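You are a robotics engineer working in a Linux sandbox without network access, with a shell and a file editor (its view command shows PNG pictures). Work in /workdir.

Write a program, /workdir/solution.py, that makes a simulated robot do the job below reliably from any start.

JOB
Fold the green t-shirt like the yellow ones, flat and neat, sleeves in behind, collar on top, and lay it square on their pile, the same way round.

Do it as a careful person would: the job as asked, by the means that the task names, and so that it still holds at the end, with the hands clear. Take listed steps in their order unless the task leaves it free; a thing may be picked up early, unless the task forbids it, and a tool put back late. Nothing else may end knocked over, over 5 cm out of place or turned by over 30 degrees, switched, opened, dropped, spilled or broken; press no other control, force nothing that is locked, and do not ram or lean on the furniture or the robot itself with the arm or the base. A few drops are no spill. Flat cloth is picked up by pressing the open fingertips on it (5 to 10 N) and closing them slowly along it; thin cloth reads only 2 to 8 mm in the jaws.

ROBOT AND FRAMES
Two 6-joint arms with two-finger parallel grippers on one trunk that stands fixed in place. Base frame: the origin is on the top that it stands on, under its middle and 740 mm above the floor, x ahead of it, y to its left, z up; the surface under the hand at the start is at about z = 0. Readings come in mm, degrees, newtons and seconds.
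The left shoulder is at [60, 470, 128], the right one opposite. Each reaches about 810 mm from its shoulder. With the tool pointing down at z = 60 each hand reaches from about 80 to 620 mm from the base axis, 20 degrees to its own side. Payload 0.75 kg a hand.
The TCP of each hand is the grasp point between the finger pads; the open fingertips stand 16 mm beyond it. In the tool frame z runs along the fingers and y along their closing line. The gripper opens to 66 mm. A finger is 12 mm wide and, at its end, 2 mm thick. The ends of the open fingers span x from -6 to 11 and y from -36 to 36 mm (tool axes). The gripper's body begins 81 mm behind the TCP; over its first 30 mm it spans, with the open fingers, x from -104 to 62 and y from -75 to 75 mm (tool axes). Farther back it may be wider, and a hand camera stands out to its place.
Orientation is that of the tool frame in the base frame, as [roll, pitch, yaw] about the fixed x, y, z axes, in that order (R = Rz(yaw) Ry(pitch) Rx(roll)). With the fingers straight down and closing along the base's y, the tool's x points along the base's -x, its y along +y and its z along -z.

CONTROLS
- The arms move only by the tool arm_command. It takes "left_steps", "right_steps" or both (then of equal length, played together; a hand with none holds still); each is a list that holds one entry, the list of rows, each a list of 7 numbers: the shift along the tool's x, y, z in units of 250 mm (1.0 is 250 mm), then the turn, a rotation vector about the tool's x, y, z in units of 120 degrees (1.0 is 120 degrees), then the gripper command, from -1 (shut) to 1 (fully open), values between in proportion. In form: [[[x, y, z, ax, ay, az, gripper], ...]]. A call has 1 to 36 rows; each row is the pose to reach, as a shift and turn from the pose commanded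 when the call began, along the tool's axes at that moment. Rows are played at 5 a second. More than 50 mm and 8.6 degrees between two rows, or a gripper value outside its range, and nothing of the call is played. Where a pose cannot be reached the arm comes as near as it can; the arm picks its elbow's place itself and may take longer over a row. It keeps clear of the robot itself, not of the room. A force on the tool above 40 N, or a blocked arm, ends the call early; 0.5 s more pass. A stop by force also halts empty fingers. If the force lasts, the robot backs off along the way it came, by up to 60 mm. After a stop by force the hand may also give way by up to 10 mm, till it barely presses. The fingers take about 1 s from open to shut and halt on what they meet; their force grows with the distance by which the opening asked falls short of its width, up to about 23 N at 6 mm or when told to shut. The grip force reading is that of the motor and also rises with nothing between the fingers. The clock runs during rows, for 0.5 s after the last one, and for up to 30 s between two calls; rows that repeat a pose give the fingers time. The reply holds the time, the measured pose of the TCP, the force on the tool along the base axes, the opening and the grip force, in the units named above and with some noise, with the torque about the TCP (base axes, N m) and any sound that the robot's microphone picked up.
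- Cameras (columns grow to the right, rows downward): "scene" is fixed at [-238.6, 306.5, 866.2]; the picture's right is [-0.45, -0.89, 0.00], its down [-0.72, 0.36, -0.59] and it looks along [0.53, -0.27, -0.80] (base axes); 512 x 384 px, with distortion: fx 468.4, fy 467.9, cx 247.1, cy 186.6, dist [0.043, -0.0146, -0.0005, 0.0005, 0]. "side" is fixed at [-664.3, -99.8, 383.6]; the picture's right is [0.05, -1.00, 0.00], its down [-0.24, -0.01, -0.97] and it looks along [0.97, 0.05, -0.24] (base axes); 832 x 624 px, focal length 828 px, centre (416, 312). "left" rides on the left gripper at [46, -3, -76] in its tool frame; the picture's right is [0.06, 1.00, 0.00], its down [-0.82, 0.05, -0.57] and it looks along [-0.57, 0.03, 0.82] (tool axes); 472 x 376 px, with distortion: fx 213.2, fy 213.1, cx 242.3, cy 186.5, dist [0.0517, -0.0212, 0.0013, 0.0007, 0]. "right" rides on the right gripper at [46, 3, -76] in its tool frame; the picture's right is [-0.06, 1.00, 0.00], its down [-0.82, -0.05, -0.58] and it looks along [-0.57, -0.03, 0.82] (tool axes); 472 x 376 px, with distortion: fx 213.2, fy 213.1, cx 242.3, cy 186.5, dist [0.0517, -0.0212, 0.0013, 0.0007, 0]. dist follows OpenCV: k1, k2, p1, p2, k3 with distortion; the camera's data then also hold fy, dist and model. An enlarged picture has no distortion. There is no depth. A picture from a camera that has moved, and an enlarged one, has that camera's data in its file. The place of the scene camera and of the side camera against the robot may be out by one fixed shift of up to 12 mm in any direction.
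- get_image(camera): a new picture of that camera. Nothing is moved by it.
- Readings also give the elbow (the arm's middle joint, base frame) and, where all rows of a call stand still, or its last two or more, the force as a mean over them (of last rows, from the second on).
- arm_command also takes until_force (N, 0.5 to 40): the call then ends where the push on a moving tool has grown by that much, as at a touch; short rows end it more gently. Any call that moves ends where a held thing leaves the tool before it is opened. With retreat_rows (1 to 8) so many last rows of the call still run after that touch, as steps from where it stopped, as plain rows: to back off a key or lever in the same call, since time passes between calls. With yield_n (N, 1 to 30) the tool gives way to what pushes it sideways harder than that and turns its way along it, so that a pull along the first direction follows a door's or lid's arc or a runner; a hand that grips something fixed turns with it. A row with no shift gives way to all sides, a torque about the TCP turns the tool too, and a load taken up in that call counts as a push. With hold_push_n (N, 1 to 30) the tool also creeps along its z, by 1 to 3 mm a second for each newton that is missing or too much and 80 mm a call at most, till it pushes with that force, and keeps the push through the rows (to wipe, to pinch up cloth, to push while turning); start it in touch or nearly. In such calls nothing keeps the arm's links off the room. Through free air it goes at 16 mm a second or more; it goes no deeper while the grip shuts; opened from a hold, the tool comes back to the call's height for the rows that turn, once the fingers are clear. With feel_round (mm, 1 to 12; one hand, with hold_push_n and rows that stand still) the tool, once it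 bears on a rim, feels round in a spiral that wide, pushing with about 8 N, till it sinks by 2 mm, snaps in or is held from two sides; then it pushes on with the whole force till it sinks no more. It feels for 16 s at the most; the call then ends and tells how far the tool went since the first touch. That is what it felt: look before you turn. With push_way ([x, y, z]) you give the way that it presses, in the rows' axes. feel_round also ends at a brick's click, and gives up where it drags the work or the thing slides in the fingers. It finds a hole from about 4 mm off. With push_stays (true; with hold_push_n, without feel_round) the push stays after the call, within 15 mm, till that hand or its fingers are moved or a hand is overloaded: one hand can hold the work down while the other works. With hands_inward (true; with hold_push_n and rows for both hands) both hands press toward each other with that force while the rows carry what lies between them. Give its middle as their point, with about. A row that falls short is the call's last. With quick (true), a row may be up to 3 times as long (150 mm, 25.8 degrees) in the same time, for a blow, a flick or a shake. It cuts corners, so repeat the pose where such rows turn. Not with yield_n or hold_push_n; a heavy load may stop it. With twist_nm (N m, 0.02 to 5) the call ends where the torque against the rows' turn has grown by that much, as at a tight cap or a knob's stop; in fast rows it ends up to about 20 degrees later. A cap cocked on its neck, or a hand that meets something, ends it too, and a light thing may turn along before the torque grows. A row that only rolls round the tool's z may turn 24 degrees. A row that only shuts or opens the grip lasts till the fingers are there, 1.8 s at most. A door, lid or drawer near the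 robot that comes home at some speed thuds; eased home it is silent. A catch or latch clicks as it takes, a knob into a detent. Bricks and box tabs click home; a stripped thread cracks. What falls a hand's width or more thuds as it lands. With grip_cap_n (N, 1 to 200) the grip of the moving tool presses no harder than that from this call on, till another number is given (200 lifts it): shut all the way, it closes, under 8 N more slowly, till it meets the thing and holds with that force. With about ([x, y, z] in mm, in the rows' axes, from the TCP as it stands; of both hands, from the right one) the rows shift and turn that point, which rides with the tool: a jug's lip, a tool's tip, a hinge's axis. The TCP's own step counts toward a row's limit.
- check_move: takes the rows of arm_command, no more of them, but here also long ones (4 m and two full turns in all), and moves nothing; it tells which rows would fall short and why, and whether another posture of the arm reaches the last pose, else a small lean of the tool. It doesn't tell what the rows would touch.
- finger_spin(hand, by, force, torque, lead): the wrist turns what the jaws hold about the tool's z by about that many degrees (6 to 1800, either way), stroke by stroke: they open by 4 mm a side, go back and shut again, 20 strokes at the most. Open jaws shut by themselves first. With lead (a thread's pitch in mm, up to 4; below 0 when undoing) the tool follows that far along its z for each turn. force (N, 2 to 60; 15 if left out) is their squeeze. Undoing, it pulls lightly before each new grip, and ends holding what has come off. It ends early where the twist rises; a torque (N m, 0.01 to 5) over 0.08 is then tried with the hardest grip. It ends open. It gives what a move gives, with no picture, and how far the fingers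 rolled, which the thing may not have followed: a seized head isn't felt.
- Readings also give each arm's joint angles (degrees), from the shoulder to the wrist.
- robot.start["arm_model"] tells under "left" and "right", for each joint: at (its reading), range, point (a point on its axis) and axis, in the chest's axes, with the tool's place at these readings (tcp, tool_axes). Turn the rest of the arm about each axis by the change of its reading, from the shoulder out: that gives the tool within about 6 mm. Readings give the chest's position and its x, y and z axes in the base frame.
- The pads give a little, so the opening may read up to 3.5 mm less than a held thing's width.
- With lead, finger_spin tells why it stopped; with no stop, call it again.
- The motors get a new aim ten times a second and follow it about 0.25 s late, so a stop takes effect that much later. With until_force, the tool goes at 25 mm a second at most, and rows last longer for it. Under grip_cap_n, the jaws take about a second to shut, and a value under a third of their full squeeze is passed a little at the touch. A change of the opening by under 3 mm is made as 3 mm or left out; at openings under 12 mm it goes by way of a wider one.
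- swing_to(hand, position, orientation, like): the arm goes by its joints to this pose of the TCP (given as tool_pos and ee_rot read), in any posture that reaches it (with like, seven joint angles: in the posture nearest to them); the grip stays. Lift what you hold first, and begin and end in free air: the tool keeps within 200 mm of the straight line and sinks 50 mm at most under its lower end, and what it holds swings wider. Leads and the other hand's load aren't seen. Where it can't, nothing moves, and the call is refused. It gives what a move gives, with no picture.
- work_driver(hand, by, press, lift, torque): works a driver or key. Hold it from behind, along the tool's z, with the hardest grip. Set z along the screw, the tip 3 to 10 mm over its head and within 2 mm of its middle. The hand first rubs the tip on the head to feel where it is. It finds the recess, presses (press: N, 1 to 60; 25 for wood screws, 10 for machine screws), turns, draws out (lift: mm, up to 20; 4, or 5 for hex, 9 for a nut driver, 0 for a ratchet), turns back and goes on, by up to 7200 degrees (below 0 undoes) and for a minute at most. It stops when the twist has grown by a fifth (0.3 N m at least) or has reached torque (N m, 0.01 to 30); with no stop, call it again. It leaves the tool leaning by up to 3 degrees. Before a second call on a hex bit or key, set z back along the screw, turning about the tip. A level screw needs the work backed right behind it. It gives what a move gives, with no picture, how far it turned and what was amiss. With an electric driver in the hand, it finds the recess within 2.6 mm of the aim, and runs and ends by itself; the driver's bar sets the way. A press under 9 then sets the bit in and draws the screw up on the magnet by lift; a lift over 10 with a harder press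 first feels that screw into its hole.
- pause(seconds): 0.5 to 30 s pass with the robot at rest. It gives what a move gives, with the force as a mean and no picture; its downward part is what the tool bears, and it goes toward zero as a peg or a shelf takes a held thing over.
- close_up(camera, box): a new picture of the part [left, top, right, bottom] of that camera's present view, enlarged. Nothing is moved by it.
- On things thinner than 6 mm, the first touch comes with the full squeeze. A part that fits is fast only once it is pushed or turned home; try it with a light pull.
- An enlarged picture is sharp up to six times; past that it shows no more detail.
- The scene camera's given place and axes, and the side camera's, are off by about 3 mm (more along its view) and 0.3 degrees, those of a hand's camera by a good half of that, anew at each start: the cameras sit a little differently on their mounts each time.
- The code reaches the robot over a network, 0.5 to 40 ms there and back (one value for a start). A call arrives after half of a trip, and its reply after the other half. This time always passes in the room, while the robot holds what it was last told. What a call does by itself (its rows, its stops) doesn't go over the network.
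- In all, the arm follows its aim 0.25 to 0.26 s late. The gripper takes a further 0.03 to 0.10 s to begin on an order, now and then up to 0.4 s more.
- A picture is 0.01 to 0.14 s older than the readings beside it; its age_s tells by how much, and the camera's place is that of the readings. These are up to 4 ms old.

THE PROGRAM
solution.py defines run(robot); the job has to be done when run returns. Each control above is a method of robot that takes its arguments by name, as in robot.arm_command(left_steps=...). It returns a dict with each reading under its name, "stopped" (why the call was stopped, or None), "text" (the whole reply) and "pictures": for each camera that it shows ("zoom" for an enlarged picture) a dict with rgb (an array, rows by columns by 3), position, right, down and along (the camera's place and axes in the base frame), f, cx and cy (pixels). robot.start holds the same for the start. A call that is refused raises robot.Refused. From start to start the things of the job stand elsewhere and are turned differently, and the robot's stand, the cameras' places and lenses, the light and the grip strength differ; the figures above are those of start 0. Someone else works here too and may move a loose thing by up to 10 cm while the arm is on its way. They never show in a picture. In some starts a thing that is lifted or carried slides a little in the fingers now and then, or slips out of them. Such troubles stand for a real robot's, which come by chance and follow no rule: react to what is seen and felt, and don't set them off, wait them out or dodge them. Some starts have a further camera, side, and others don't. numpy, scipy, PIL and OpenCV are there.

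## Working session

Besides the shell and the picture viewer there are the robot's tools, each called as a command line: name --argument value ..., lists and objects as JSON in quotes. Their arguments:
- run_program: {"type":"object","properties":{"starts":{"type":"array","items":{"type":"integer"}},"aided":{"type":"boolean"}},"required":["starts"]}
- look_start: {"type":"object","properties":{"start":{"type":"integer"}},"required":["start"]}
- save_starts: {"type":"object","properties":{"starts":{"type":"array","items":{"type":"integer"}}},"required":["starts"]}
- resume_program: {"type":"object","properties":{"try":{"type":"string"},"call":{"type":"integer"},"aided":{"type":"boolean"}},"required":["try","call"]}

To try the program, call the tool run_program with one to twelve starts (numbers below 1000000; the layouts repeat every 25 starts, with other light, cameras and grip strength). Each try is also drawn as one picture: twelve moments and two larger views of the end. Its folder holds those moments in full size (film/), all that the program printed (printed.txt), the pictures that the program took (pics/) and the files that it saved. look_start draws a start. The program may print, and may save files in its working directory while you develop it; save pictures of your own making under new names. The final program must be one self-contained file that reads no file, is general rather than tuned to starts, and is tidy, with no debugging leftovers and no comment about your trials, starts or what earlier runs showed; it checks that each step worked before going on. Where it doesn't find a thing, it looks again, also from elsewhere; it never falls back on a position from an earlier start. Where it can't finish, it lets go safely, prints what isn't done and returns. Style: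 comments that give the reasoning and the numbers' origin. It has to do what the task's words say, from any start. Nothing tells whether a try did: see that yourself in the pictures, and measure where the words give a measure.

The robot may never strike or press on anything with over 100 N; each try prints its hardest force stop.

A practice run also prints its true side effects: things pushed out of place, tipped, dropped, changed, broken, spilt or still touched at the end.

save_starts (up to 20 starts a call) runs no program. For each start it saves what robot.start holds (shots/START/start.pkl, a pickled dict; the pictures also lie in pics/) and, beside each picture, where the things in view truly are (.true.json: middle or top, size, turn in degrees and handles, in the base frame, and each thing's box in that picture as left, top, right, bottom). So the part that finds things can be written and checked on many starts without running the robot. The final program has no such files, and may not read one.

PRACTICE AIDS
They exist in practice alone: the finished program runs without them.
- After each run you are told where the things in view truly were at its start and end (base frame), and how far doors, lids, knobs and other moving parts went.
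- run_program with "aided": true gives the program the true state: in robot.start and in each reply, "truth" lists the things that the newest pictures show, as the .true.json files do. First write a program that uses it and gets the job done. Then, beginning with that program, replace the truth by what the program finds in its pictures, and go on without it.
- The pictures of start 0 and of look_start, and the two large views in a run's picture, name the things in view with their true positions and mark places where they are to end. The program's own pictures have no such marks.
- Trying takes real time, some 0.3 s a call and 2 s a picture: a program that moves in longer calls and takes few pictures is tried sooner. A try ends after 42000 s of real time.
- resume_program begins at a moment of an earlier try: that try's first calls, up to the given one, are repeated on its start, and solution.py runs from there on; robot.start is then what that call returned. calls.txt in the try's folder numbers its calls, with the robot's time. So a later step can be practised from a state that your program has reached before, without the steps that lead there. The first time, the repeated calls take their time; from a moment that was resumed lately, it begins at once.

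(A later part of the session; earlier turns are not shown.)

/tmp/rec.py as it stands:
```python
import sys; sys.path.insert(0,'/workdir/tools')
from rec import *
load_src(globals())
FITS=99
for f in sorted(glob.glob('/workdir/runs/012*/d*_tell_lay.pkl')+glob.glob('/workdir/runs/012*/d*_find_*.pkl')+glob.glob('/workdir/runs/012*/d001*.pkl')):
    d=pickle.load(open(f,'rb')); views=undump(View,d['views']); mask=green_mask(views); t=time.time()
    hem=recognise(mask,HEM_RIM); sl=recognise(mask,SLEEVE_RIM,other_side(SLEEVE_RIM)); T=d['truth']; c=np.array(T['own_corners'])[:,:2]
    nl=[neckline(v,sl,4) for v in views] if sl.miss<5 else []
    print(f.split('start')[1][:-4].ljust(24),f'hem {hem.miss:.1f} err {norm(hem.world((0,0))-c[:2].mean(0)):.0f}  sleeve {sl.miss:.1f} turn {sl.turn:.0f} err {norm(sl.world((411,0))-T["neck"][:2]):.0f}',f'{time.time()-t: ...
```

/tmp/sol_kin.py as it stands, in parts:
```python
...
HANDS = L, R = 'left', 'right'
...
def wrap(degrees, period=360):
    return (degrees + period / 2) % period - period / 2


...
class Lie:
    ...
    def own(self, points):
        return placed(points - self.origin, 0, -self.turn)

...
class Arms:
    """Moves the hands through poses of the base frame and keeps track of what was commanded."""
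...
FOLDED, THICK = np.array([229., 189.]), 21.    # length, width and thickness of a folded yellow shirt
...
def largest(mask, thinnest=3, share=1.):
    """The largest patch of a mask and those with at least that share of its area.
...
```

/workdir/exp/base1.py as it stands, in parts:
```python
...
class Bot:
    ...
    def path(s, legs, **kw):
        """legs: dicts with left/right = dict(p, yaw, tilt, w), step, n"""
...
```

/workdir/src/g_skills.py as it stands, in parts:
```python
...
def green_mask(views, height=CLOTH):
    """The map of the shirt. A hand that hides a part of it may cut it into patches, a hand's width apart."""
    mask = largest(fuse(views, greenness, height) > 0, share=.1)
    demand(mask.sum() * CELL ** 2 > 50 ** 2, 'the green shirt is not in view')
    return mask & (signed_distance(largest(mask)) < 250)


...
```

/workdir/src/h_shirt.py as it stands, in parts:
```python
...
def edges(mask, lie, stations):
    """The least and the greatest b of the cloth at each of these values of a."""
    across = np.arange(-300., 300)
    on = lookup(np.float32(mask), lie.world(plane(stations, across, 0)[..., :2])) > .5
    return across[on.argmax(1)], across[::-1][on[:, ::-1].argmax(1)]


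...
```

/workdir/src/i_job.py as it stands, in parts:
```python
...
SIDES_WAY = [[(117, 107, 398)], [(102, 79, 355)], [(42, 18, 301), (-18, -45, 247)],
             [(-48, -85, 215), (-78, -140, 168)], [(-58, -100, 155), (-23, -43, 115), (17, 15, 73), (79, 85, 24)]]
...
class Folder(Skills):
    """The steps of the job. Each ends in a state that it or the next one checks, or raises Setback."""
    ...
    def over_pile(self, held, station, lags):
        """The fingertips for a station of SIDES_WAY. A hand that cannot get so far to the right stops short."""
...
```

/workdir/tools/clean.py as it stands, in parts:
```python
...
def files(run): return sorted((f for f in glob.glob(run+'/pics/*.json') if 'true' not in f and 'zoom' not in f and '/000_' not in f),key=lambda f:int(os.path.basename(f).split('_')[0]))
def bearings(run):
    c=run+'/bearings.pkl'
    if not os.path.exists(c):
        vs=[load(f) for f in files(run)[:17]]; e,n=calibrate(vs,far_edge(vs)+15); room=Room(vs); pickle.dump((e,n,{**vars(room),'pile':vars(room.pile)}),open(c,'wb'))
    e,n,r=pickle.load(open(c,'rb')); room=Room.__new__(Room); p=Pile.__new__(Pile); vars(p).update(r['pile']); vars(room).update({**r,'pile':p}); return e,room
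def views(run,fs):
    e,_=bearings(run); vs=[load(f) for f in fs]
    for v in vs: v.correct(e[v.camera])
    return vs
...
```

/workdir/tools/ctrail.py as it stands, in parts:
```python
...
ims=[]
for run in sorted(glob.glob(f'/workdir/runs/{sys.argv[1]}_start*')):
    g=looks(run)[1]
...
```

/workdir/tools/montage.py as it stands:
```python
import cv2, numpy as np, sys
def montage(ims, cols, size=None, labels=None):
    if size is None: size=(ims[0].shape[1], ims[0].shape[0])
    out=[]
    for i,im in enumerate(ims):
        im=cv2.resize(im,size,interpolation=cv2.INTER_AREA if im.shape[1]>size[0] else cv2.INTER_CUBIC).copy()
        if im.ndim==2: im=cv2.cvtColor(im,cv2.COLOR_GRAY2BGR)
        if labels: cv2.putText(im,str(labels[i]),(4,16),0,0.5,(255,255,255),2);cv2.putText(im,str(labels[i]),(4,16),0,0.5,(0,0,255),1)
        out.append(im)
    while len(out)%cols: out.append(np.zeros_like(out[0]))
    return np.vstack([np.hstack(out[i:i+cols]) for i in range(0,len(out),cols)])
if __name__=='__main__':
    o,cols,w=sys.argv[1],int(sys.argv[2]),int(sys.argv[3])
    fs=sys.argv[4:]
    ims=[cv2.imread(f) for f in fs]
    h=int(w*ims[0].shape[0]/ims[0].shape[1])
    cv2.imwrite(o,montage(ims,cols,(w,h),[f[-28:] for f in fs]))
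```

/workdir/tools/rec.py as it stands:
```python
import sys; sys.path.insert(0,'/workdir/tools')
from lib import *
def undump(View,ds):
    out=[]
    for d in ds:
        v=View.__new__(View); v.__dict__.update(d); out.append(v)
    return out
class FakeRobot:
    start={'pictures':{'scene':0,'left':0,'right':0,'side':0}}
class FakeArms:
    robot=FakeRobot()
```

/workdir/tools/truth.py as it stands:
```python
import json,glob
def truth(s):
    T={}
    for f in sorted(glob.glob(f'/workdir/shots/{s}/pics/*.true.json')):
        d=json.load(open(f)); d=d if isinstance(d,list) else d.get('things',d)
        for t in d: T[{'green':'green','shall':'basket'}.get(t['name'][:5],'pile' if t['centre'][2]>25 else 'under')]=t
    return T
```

View /workdir/view/sheet.jpg

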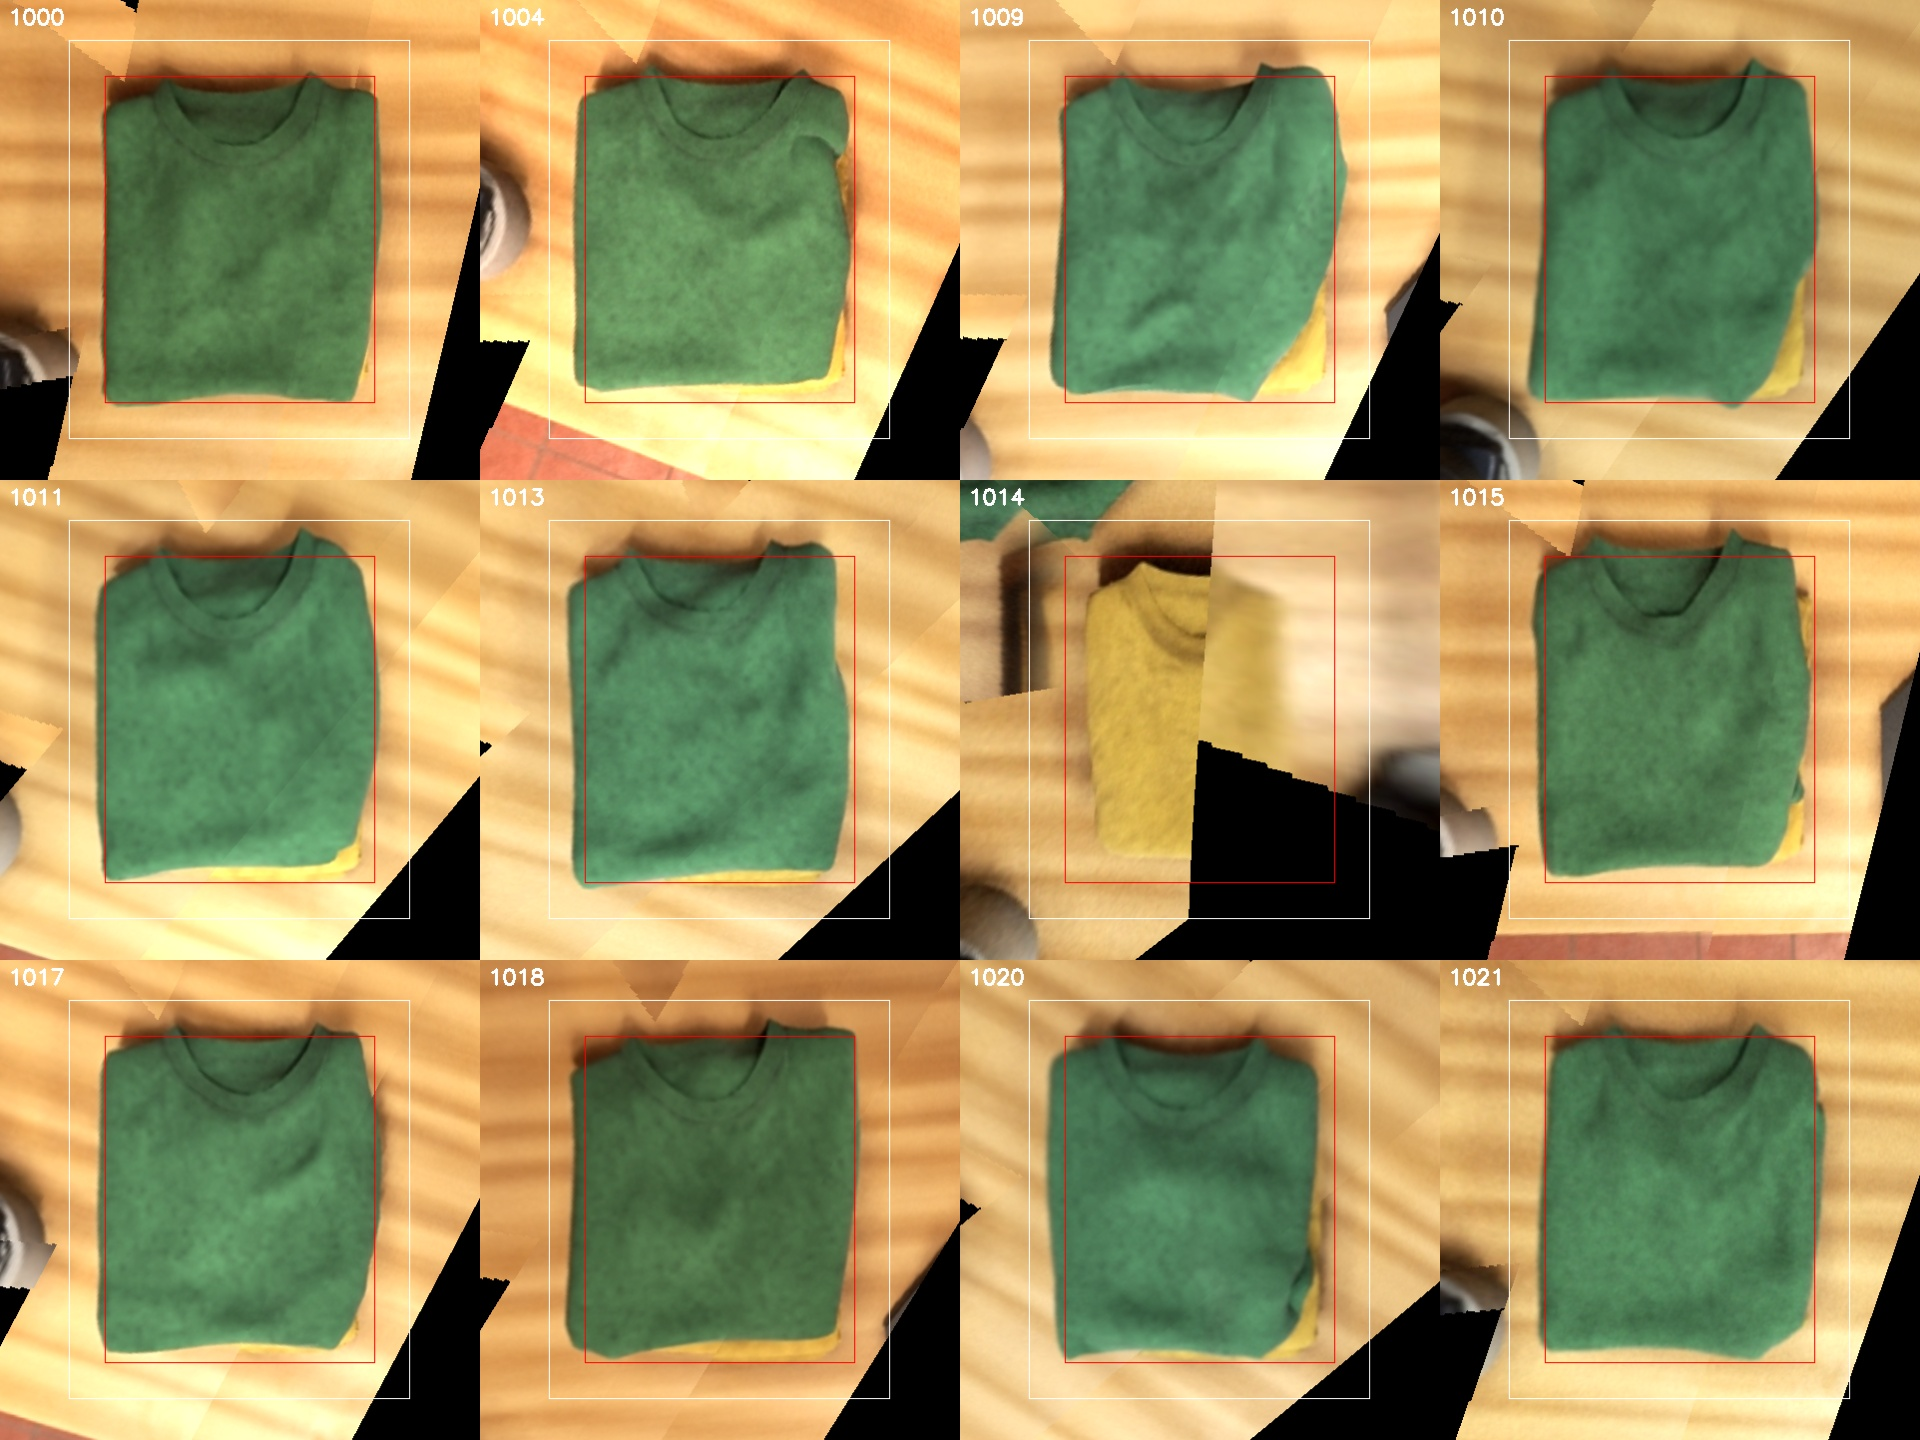

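```bash
cd /workdir; cat tools/legpics.py; cat dev/var6.py; cat dev/r22.py | head -60; ls runs/028_start802 | tr '\n' ' '; cat tools/clean.py; cat tools/kin_all.sh; cat tools/build.py
```

```text
import sys,glob,re,json,cv2,numpy as np; sys.path.insert(0,'/workdir/tools')
from rec import *
load_src(globals())
from montage import montage
ims=[]
for run in sys.argv[1:]:
    L_=open(run+'/log.txt').read(); i=L_.index('< take_fold_line'); S=re.findall(r'SNAP (\d+) (\w+) .*pile (\[.*?\]) ([-\d.]+)',L_[i:])[:6]
    try: p=json.load(open(run+'/pics/000_side.json'))
    except: continue
    p['rgb']=np.zeros((624,832,3),np.uint8); v=View('side',p,{}); o=np.array(eval(S[0][2])[:2]); t=float(S[0][3])+90
    g=plane([-105],np.arange(170,-190,-1.),np.arange(330,-10,-1.)).transpose(1,0,2).copy(); g[...,:2]=placed(g[...,:2],o,t)
    for n,tag,*_ in S[2:]:
        v.rgb=cv2.imread(glob.glob(f'{run}/s{int(n):03d}_*')[0])[:,-832:].copy(); im=np.uint8(np.clip(v.sample(g)[0]*1.5,0,255)).copy()
        for b in(-94,94): cv2.line(im,(170-b,300),(170-b,340),(0,0,255),1)
        cv2.putText(im,f'{run[-3:]} {n}',(5,22),0,.7,(255,255,255),2); ims.append(im)
    z=sorted(glob.glob(run+'/zoom*side.jpg'))
    ims.append(cv2.resize(cv2.imread(z[0]),(360,340)) if z else 0*im)
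cv2.imwrite('/workdir/view/sheet.jpg',montage(ims,5,(380,350)))
# ---- variants
CAP = 7500
STARTS = [600, 601, 602, 603, 604, 615, 616, 617, 619, 622, 613, 609]
def fold_onto_pile(self, strip):
    pile = self.room.pile = Pile(self.look_at_pile(), self.room.pile)
    self.room.update([])
    length = 226; fold = strip.length - length - 6
    over = self.take_edges(strip, fold, STRIP, 14., 90., 34.)
    on_pile = Lie(pile.middle + 4 * unit(pile.heading), pile.heading)
    self.guide(over(strip, fold + 60, length + 25), step=30)
    self.carry(over(on_pile, length / 2 + 55, pile.top + length + 25))
    for short in range(0, 100, 15):
        with contextlib.suppress(Blocked):
            end = 15 + short - length / 2
            self.guide(over(on_pile, end + 30, pile.top + 32), over(on_pile, end, pile.top + 24), step=26)
            return self.release(*HANDS)
def variant():
    global CLOSING, EDGE_IN, WIDE, TILT, LIFT, HALF, TAPER
    k = STARTS.index(START) if START in STARTS else int(os.environ.get('K', 0))
    LIFT = (60., 95.)[k % 2]
    CLOSING, EDGE_IN, WIDE, TILT = ((0., 22., 66., 20.), (0., 19., 66., 35.), (90., 24., 46., 0.))[k % 3 if k < 9 else 0]
    if k >= 10:
        HALF, TAPER = 81., 0.
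        Folder.fold_in_half = lambda self, strip: strip
        Folder.stack = fold_onto_pile; trace(Folder, 'stack')
    log('VARIANT', k, 'lift', LIFT, 'stack', CLOSING, EDGE_IN, WIDE, TILT, 'half', HALF)
_demand = demand
def demand(condition, complaint):
    if not condition and STACK and STACK[-1] in ('fold_sides', 'tuck_hem', 'fold_in_half'): return log('WOULD FAIL', complaint)
    _demand(condition, complaint)
# ---- resume 021_start700 at the hanging half fold; try ways and pats
def run(robot):
    STACK.append('way'); note_truth(robot.start); D = '/workdir/runs/021_start700/'
    f, _ = restore(Spy(robot), D + 'state141_fold_onto_pile.pkl'); A = f.arms
    m = [m for m in pickle.load(open(D + 'moves.pkl', 'rb')) if abs(m['reading']['time'] - 213.7) < .2][0]
    A.commanded, A.reading = m['cmd'], robot.start
    A.pose = {L: Pose((164, -99, 440), 0, (11, -59), 0), R: Pose((0, -99, 440), 0, (11, 28), 0)}
    pile = f.room.pile; pile.origin, pile.turn, pile.top = np.array([112., -195.]), 1., 42.; f.room.to_pile = signed_distance(filled(pile.outline()))
    held = {L: 57.5, R: -106.5}; span = 164.; log('P', P)
    def station(bl, br, z, dz=0):
        for more in range(0, 120, 3):
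            short = bl + more - br; closer = (span - np.sqrt(span ** 2 - short ** 2 - dz ** 2)) / 2
            tips = {L: at(pile.world((held[L] - closer, bl + more)), pile.top + z) - lags[L], R: at(pile.world((held[R] + closer, br)), pile.top + z + dz) - lags[R]}
            if A.joints_for(L, Pose(tips[L] + at(3 * unit(azimuth(L, tips[L])), 0), pile.turn)) is not None: return tips
    for leg in P['way']:
        lags = f.lags(); f.guide(*(station(*p) for p in leg), step=P.get('step', 27), lean=45 * unit(pile.turn - 90) * (leg is P['way'][-1]))
    f.release(*HANDS); f.rest(L)
    for a, b, da, db in P['pats']:
        STACK.append('pat'); pose = f.postures(R, at(pile.world((a, b)), pile.top + 2), P.get('pat_jaws', 4.), pile.turn + P.get('pat_yaw', 0))[0][1]; way = placed((da, db), 0, pile.turn)
        f.go({R: pose.moved(-way, 65)}); A.move({R: pose.moved(-way, 48)})
        with contextlib.suppress(Setback): A.move({R: pose}, step=12, until_force=12)
        A.move({R: pose.moved(z=70)}, step=30); snap('pat'); STACK.pop()
    f.flaws()
    f.views = [v for da, db in ((-70, -40), (-70, 40), (0, 0), (70, -40), (70, 40)) for v in f.look_at(R, pile.world((da, db)), 400)]; dump('height')
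    log('END', now(), time.time() - T0, DEV['truth'])
calls.txt d001_get_bearings.pkl d002_look_over.pkl d004_pinch.pkl d008_pinch.pkl d012_look_over.pkl d014_pinch.pkl d018_look_over.pkl d020_pinch.pkl d024_look_over.pkl d025_fold_in_half.pkl d028_pinch.pkl d029_take_fold_line.pkl d036_flaws.pkl film film.png log.txt moves.pkl n026_neck.pkl pics printed.txt s003_nip.jpg s005_trail.jpg s006_trail.jpg s007_nip.jpg s009_carry.jpg s010_shake_out.jpg s011_release.jpg s013_nip.jpg s015_carry.jpg s016_lay_by_sleeves.jpg s017_release.jpg s019_nip.jpg s021_carry.jpg s022_fold_in_half.jpg s023_release.jpg s027_nip.jpg s030_carry.jpg s031_fold_onto_pile.jpg s032_fold_onto_pile.jpg s033_fold_onto_pile.jpg s034_fold_onto_pile.jpg s035_release.jpg s038_end.jpg solution.py state042_take_far_corners.pkl state080_lay_by_sleeves.pkl state107_fold_in_half.pkl state135_check_half.pkl state135_fold_onto_pile.pkl state181_flaws.pkl zoom_037_scene.jpg zoom_037_side.jpg """views of a clean run rebuilt from its pics"""
import sys; sys.path.insert(0,'/workdir/tools')
from top import *
import json,os,re
from PIL import Image
np.set_printoptions(precision=0,suppress=True,linewidth=200)
MOUNT={L:(np.array([46.7,-3.1,-75.9]),np.array([[.061,-.816,-.575],[.998,.05,.036],[-.001,-.576,.817]])),R:(np.array([46.5,3.,-76.8]),np.array([[-.06,-.817,-.574],[.998,-.049,-.035],[0,-.575,.818]]))}
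def ortho3(M): u,_,v=np.linalg.svd(M); return u@v
def load(f,cam=None,opening=66.):
    p=json.load(open(f)); p['rgb']=np.array(Image.open(f[:-5]+'.png').convert('RGB')); cam=cam or f[:-5].split('_')[-1]; rd={}
    if cam in HANDS:
        A=ortho3(np.array([p[k] for k in('right','down','along')]).T@MOUNT[cam][1].T); q=inverse(cam,np.array(p['position'])-A@MOUNT[cam][0],A); q[[0,3,5]]*=-SIDE[cam]
        rd={cam+'_joint angles':[q[0],q[1],0,*q[2:]],cam+'_gripper_width':opening}
    v=View(cam,p,rd); v.n=int(os.path.basename(f).split('_')[0]); return v
def files(run): return sorted((f for f in glob.glob(run+'/pics/*.json') if 'true' not in f and 'zoom' not in f and '/000_' not in f),key=lambda f:int(os.path.basename(f).split('_')[0]))
def bearings(run):
    c=run+'/bearings.pkl'
    if not os.path.exists(c):
        vs=[load(f) for f in files(run)[:17]]; e,n=calibrate(vs,far_edge(vs)+15); room=Room(vs); pickle.dump((e,n,{**vars(room),'pile':vars(room.pile)}),open(c,'wb'))
    e,n,r=pickle.load(open(c,'rb')); room=Room.__new__(Room); p=Pile.__new__(Pile); vars(p).update(r['pile']); vars(room).update({**r,'pile':p}); return e,room
def views(run,fs):
    e,_=bearings(run); vs=[load(f) for f in fs]
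    for v in vs: v.correct(e[v.camera])
    return vs
if __name__=='__main__':
    for run in sys.argv[1:]: e,room=bearings(run); print(run,room.pile.origin,round(room.pile.turn,1),room.pile.top,room.far)
#!/bin/bash
# kin_all.sh SEED PAR layouts...
S=$1; P=$2; shift; shift
echo "$@" | tr ' ' '\n' | xargs -P $P -I{} sh -c "SOL=/tmp/sol_kin.py KIN=1 OMP_NUM_THREADS=1 python3 tools/sim.py {} $S 2>&1 | tail -4 | cut -c1-200 | sed \"s/^/{}: /\""
"""build.py [dev file]: concatenates src/ (and a dev hook file) into solution.py"""
import sys,glob
s=''.join(open(f).read() for f in sorted(glob.glob('/workdir/src/[a-y]_*.py')))
for f in sys.argv[1:]: s+='\n\n'+open(f).read()
open('/workdir/solution.py','w').write(s)
```

```bash
cd /workdir; python3 tools/legpics.py runs/028_start802 runs/028_start803 runs/028_start805 runs/028_start807 runs/028_start816 runs/028_start823; grep -h "POSES" runs/028_start802/log.txt | tail -6
```

```text
          POSES {left:P([ 262. -140.  440.],y-5,l[ 19. -57.]),right:P([ 104. -122.  440.],y-5,l[ 9. 12.])} TIPS [ 253. -142.  437.] [ 108. -121.  436.]
        POSES {left:P([ 261. -155.  400.],y-0,l[ 18. -57.]),right:P([ 102. -150.  401.],y-0,l[ 9. 12.])} TIPS [ 253. -160.  396.] [ 105. -150.  400.]
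        POSES {left:P([ 239. -273.  294.],y1,l[ 18. -73.]),right:P([  80. -272.  290.],y1,l[ 9. 12.])} TIPS [ 229. -275.  291.] [  81. -271.  291.]
        POSES {left:P([ 225. -316.  213.],y20,l[ 15. -73.]),right:P([  75. -367.  208.],y20,l[ -2. -15.])} TIPS [ 216. -320.  206.] [  76. -364.  211.]
        POSES {left:P([ 258. -177.   72.],y-11,l[-10. -44.]),right:P([ 103. -143.   63.],y-11,l[ 11. -28.])} TIPS [ 250. -178.   53.] [ 106. -146.   67.]
        POSES {left:P([ 268. -144.  112.],y-11,l[-10. -44.]),right:P([  98. -121.  103.],y-11,l[ 11. -28.])} TIPS [ 267. -145.   90.] [  99. -124.  105.]Traceback (most recent call last):
  File "/workdir/tools/legpics.py", line 7, in <module>
    L_=open(run+'/log.txt').read(); i=L_.index('< take_fold_line'); S=re.findall(r'SNAP (\d+) (\w+) .*pile (\[.*?\]) ([-\d.]+)',L_[i:])[:6]
                                      ~~~~~~~~^^^^^^^^^^^^^^^^^^^^
ValueError: substring not found
```

View /workdir/view/sheet.jpg

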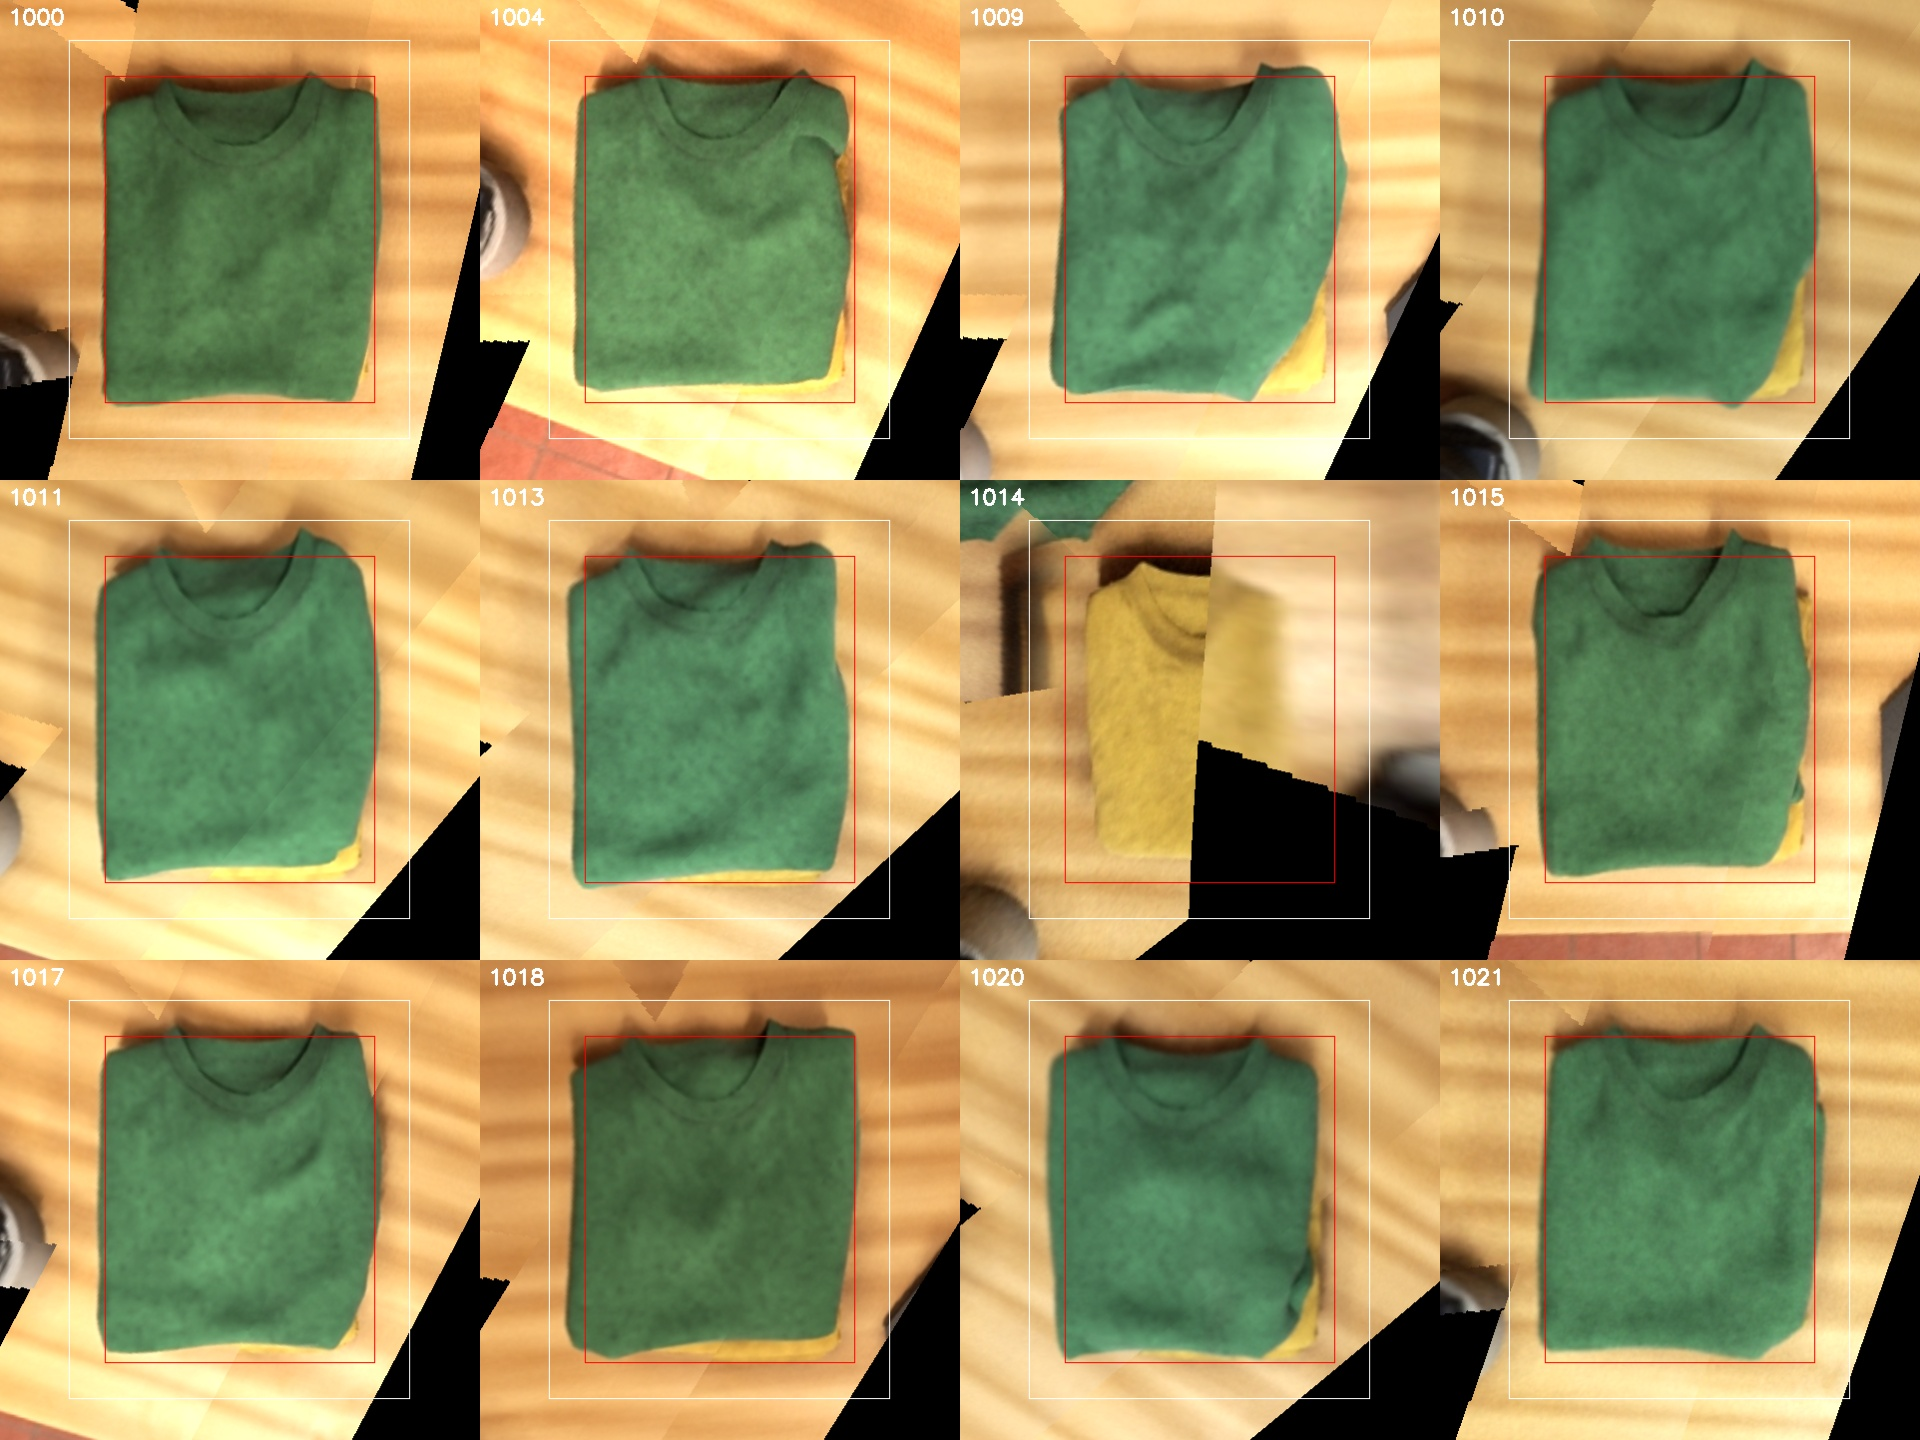

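```bash
cd /workdir; grep -l "< take_fold_line" runs/028_start*/log.txt; python3 tools/legpics.py $(grep -l "< take_fold_line" runs/028_start*/log.txt | xargs -n1 dirname | grep -v "801\|808\|824")
```

```text
runs/028_start801/log.txt
runs/028_start802/log.txt
runs/028_start805/log.txt
runs/028_start806/log.txt
runs/028_start808/log.txt
runs/028_start816/log.txt
runs/028_start819/log.txt
runs/028_start823/log.txt
runs/028_start824/log.txt
```

View /workdir/view/sheet.jpg

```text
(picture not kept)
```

```bash
cd /workdir; cat > tools/corners.py <<'E'
"""corners.py RUN: stations really used over the pile, and the packet's right edge along its length"""
import sys; sys.path.insert(0,'/workdir/tools')
from clean import *
from truth import truth
class Rb: pass
for run in sorted(glob.glob(f'/workdir/runs/{sys.argv[1]}_start*')):
    S=int(run.split('start')[-1]); e,room=bearings(run); p=room.pile
    f=Folder.__new__(Folder); f.room=room; A=f.arms=Arms.__new__(Arms); A.offsets={h:e[h][6:] for h in HANDS}; A.room=room
    held={L:57.5,R:-100.}; out=[]
    for leg in SIDES_WAY[2:]:
        for st in leg:
            t=f.over_pile(held,st,dict.fromkeys(HANDS,0)); out.append('%d/%d'%tuple(p.own(t[h][:2])[1] for h in HANDS))
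    tp=truth(S%25).get('pile')
    if tp: p.origin,p.turn=np.array(tp['centre'][:2]),wrap(tp['yaw']+90)
    vs=[v for v in views(run,files(run)[-3:]) if v.camera in HANDS]
    mask=largest(green_mask(vs,p.top+.6*THICK)); r,l=edges(mask,p,np.array([-90,-70,-45,-20,10,40,70.]))
    print(S,p.origin,round(p.turn),' '.join(out[1:5]),'right',r,'left',l[[0,3,6]])
E
python3 tools/corners.py 029; sed -n 1,400p runs/029_start1010/calls.txt | tail -70 | cut -c1-160 | head -50
```

```text
1000 [ 108. -197.] -1 -18/-45 -48/-85 -78/-140 -58/-100 right [-85. -89. -91. -94. -97. -98. -95.] left [94. 95. 94.]
1004 [  55. -195.] 21 -18/-45 -48/-84 -78/-140 -57/-100 right [-76. -78. -85. -89. -87. -83. -89.] left [102. 100. 100.]
1009 [ 166. -239.] -4 -17/-45 -48/-84 -72/-140 -57/-100 right [ -51.  -66.  -80.  -88.  -96. -102.  -97.] left [106. 101.  97.]
1010 [ 197. -137.] 9 -18/-44 -47/-84 -78/-140 -57/-100 right [-65. -71. -78. -89. -97. -95. -93.] left [106. 100.  95.]
1011 [ 153. -191.] 18 -18/-44 -47/-85 -78/-140 -58/-100 right [-73. -82. -90. -96. -98. -96. -91.] left [ 97. 100. 100.]
1013 [ 196. -228.] 15 -18/-45 -48/-85 -77/-140 -58/-100 right [-80. -85. -89. -91. -89. -82. -81.] left [103. 102. 107.]
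1014 [ 205. -200.] 0 -18/-45 -48/-85 -78/-140 -58/-100 right [-300. -300. -300. -300. -300. -300. -300.] left [299. 299. 299.]
1015 [ 101. -222.] -1 -18/-45 -48/-85 -78/-140 -58/-100 right [-68. -75. -85. -87. -89. -88. -83.] left [ 96. 100. 101.]
1017 [  94. -188.] 17 -17/-45 -48/-84 -77/-140 -57/-100 right [-77. -86. -89. -96. -97. -98. -92.] left [99. 99. 98.]
1018 [ 206. -258.] -6 -18/-45 -39/-85 -47/-139 -45/-100 right [-80. -83. -88. -90. -95. -97. -96.] left [107. 103. 102.]
1020 [ 150. -204.] 28 -17/-45 -47/-84 -78/-139 -58/-100 right [-65. -72. -78. -76. -79. -81. -83.] left [101. 106. 106.]
1021 [ 116. -195.] 2 -18/-45 -48/-85 -77/-140 -57/-99 right [ -84.  -90.  -94.  -95.  -99. -100.  -96.] left [99. 99. 93.]
143 244.7 s get_image
144 244.7 s get_image
145 246.4 s arm_command
146 246.4 s get_image
147 246.4 s get_image
148 249.5 s arm_command
149 251.8 s arm_command
150 251.9 s get_image
151 256.0 s arm_command
152 256.1 s get_image
153 256.1 s get_image
154 258.3 s arm_command
155 259.6 s arm_command
156 262.5 s arm_command
157 266.9 s arm_command
158 270.3 s arm_command
159 272.2 s arm_command
160 274.8 s arm_command
161 274.8 s get_image
162 274.9 s get_image
163 274.9 s get_image
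164 276.5 s arm_command
165 276.5 s get_image
166 276.5 s get_image
167 279.0 s arm_command
168 281.1 s arm_command
169 281.2 s get_image
170 281.7 s close_up
171 284.4 s arm_command
172 286.6 s arm_command
173 286.6 s get_image
174 288.2 s arm_command
175 288.2 s get_image
176 290.3 s arm_command
177 290.4 s get_image
178 295.6 s arm_command
179 295.6 s get_image
180 295.7 s get_image
181 297.9 s arm_command
182 299.2 s arm_command
183 303.4 s arm_command
184 307.5 s arm_command
185 308.9 s arm_command
186 311.2 s arm_command
187 313.1 s arm_command
188 316.5 s arm_command
189 318.7 s arm_command
190 322.7 s arm_command
191 324.5 s arm_command
192 325.2 s arm_command
```

```bash
cd /workdir; cat tools/firsts.py; for r in runs/028_start*; do echo $r $(grep -m1 -A8 "> nip" $r/log.txt | grep "#" | tail -1 | cut -c1-150); done; python3 tools/firsts.py 028
```

```text
"""first pinch: close view, pinch point, width and outcome"""
import sys; sys.path.insert(0,'/workdir/tools')
from top import *
import re,ast
ims=[]
for R_ in sys.argv[1:]:
  for run in sorted(glob.glob(f'/workdir/runs/{R_}_start*')):
    L_=open(run+'/log.txt').read(); d=pickle.load(open(sorted(glob.glob(run+'/d*pinch.pkl'))[0],'rb')); d0=pickle.load(open(sorted(glob.glob(run+'/d*look_over.pkl'))[0],'rb'))
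    i=L_.index('> hoist'); w=re.search(r' w ([\d.]+)',L_[i:])[1]; C=np.array(ast.literal_eval(re.search(r'corners (\[\[.*\]\]) neck',L_[i:])[1]))
    v=undump(View,d['views'])[-1]; p=d['poses'][v.camera]; c0=np.array(d0['truth']['own_corners']); c=c0[3,:2]; mid=np.array(d0['truth']['centre'][:2]); h=heading(mid-c)
    g=plane(np.arange(130,-30,-.4),np.arange(80,-80,-.4),3); g[...,:2]=placed(g[...,:2],c,h); im=np.uint8(np.clip(v.sample(g)[0]*1.6,0,255))[...,::-1].copy()
    px=lambda q:tuple(np.int32((np.array([80,130])-placed(np.array(q[:2])-c,0,-h)[::-1])/.4).tolist())
    cv2.circle(im,px(c),4,(255,255,255),-1); t=p['tip'][:2]; cv2.line(im,px(t+15*unit(p['yaw']+90)),px(t-15*unit(p['yaw']+90)),(0,0,255),2)
    cv2.putText(im,f'{run[-3:]} w{w} z{C[:,2].tolist()}',(5,22),0,.6,(255,255,255),2); ims.append(im); print(run[-3:],w,C.tolist())
cv2.imwrite('/workdir/view/sheet.jpg',montage(ims,4,(400,400)))
runs/028_start801 #40 t=65.0 rows 6 real 278 l [89. 94. 36.] w 2.2 g 19.8 Fz -5
runs/028_start802 #40 t=66.1 rows 6 real 258 l [107. -8. 25.] w 3.1 g 23.7 Fz -4
runs/028_start803 #40 t=62.7 rows 6 real 243 l [-89. 167. 39.] w 2.6 g 20.2 Fz -4
runs/028_start805 #40 t=64.6 rows 6 real 229 l [ 67. 139. 41.] w 1.4 g 20.1 Fz -4
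runs/028_start806 #40 t=63.6 rows 6 real 241 l [ 46. 135. 43.] w 2.7 g 19.9 Fz -5
runs/028_start807 #40 t=63.3 rows 6 real 213 l [ -5. 170. 39.] w 2.2 g 16.6 Fz -5
runs/028_start808 #40 t=65.5 rows 6 real 224 l [ 28. 129. 41.] w 1.6 g 20.0 Fz -6
runs/028_start812 #40 t=63.7 rows 6 real 262 l [ 90. 123. 37.] w 2.8 g 20.5 Fz -5
runs/028_start816 #40 t=64.3 rows 6 real 230 l [ 98. -24. 21.] w 3.0 g 20.3 Fz -4
runs/028_start819 #40 t=64.3 rows 6 real 244 l [104. 182. 43.] w 1.9 g 24.3 Fz -5
runs/028_start823 #40 t=65.7 rows 6 real 283 l [ 22. 108. 32.] w 2.9 g 18.8 Fz -5
runs/028_start824 #40 t=63.1 rows 6 real 224 l [105. 138. 38.] w 3.1 g 22.1 Fz -5
801 1.8 [[279, -21, 201], [368, -44, 45], [333, 11, 65], [343, -22, 523]]
802 2.8 [[410, 3, 191], [389, -60, 41], [391, 70, 66], [356, -19, 526]]
803 2.4 [[276, -6, 192], [320, -65, 38], [357, 4, 60], [318, -26, 539]]
805 1.3 [[324, -35, 174], [308, -66, 25], [350, 38, 46], [315, -40, 518]]
806 2.3 [[436, -17, 357], [392, -30, 184], [330, -90, 132], [335, -35, 529]]
807 2.2 [[347, -14, 197], [330, -43, 45], [396, 31, 72], [323, -20, 538]]
808 1.6 [[275, 26, 194], [240, -8, 43], [284, 67, 62], [256, 7, 522]]
812 2.5 [[439, 29, 365], [354, 57, 188], [367, -34, 143], [337, 12, 532]]
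816 2.6 [[406, -13, 191], [370, -67, 41], [370, 27, 64], [341, -30, 518]]
819 1.9 [[324, -58, 348], [294, -37, 173], [198, -62, 129], [349, -80, 384]]
823 2.7 [[264, -48, 195], [320, -56, 42], [324, 3, 65], [327, -23, 537]]
824 2.9 [[264, 86, 199], [236, 39, 51], [260, 135, 78], [226, 68, 532]]
```

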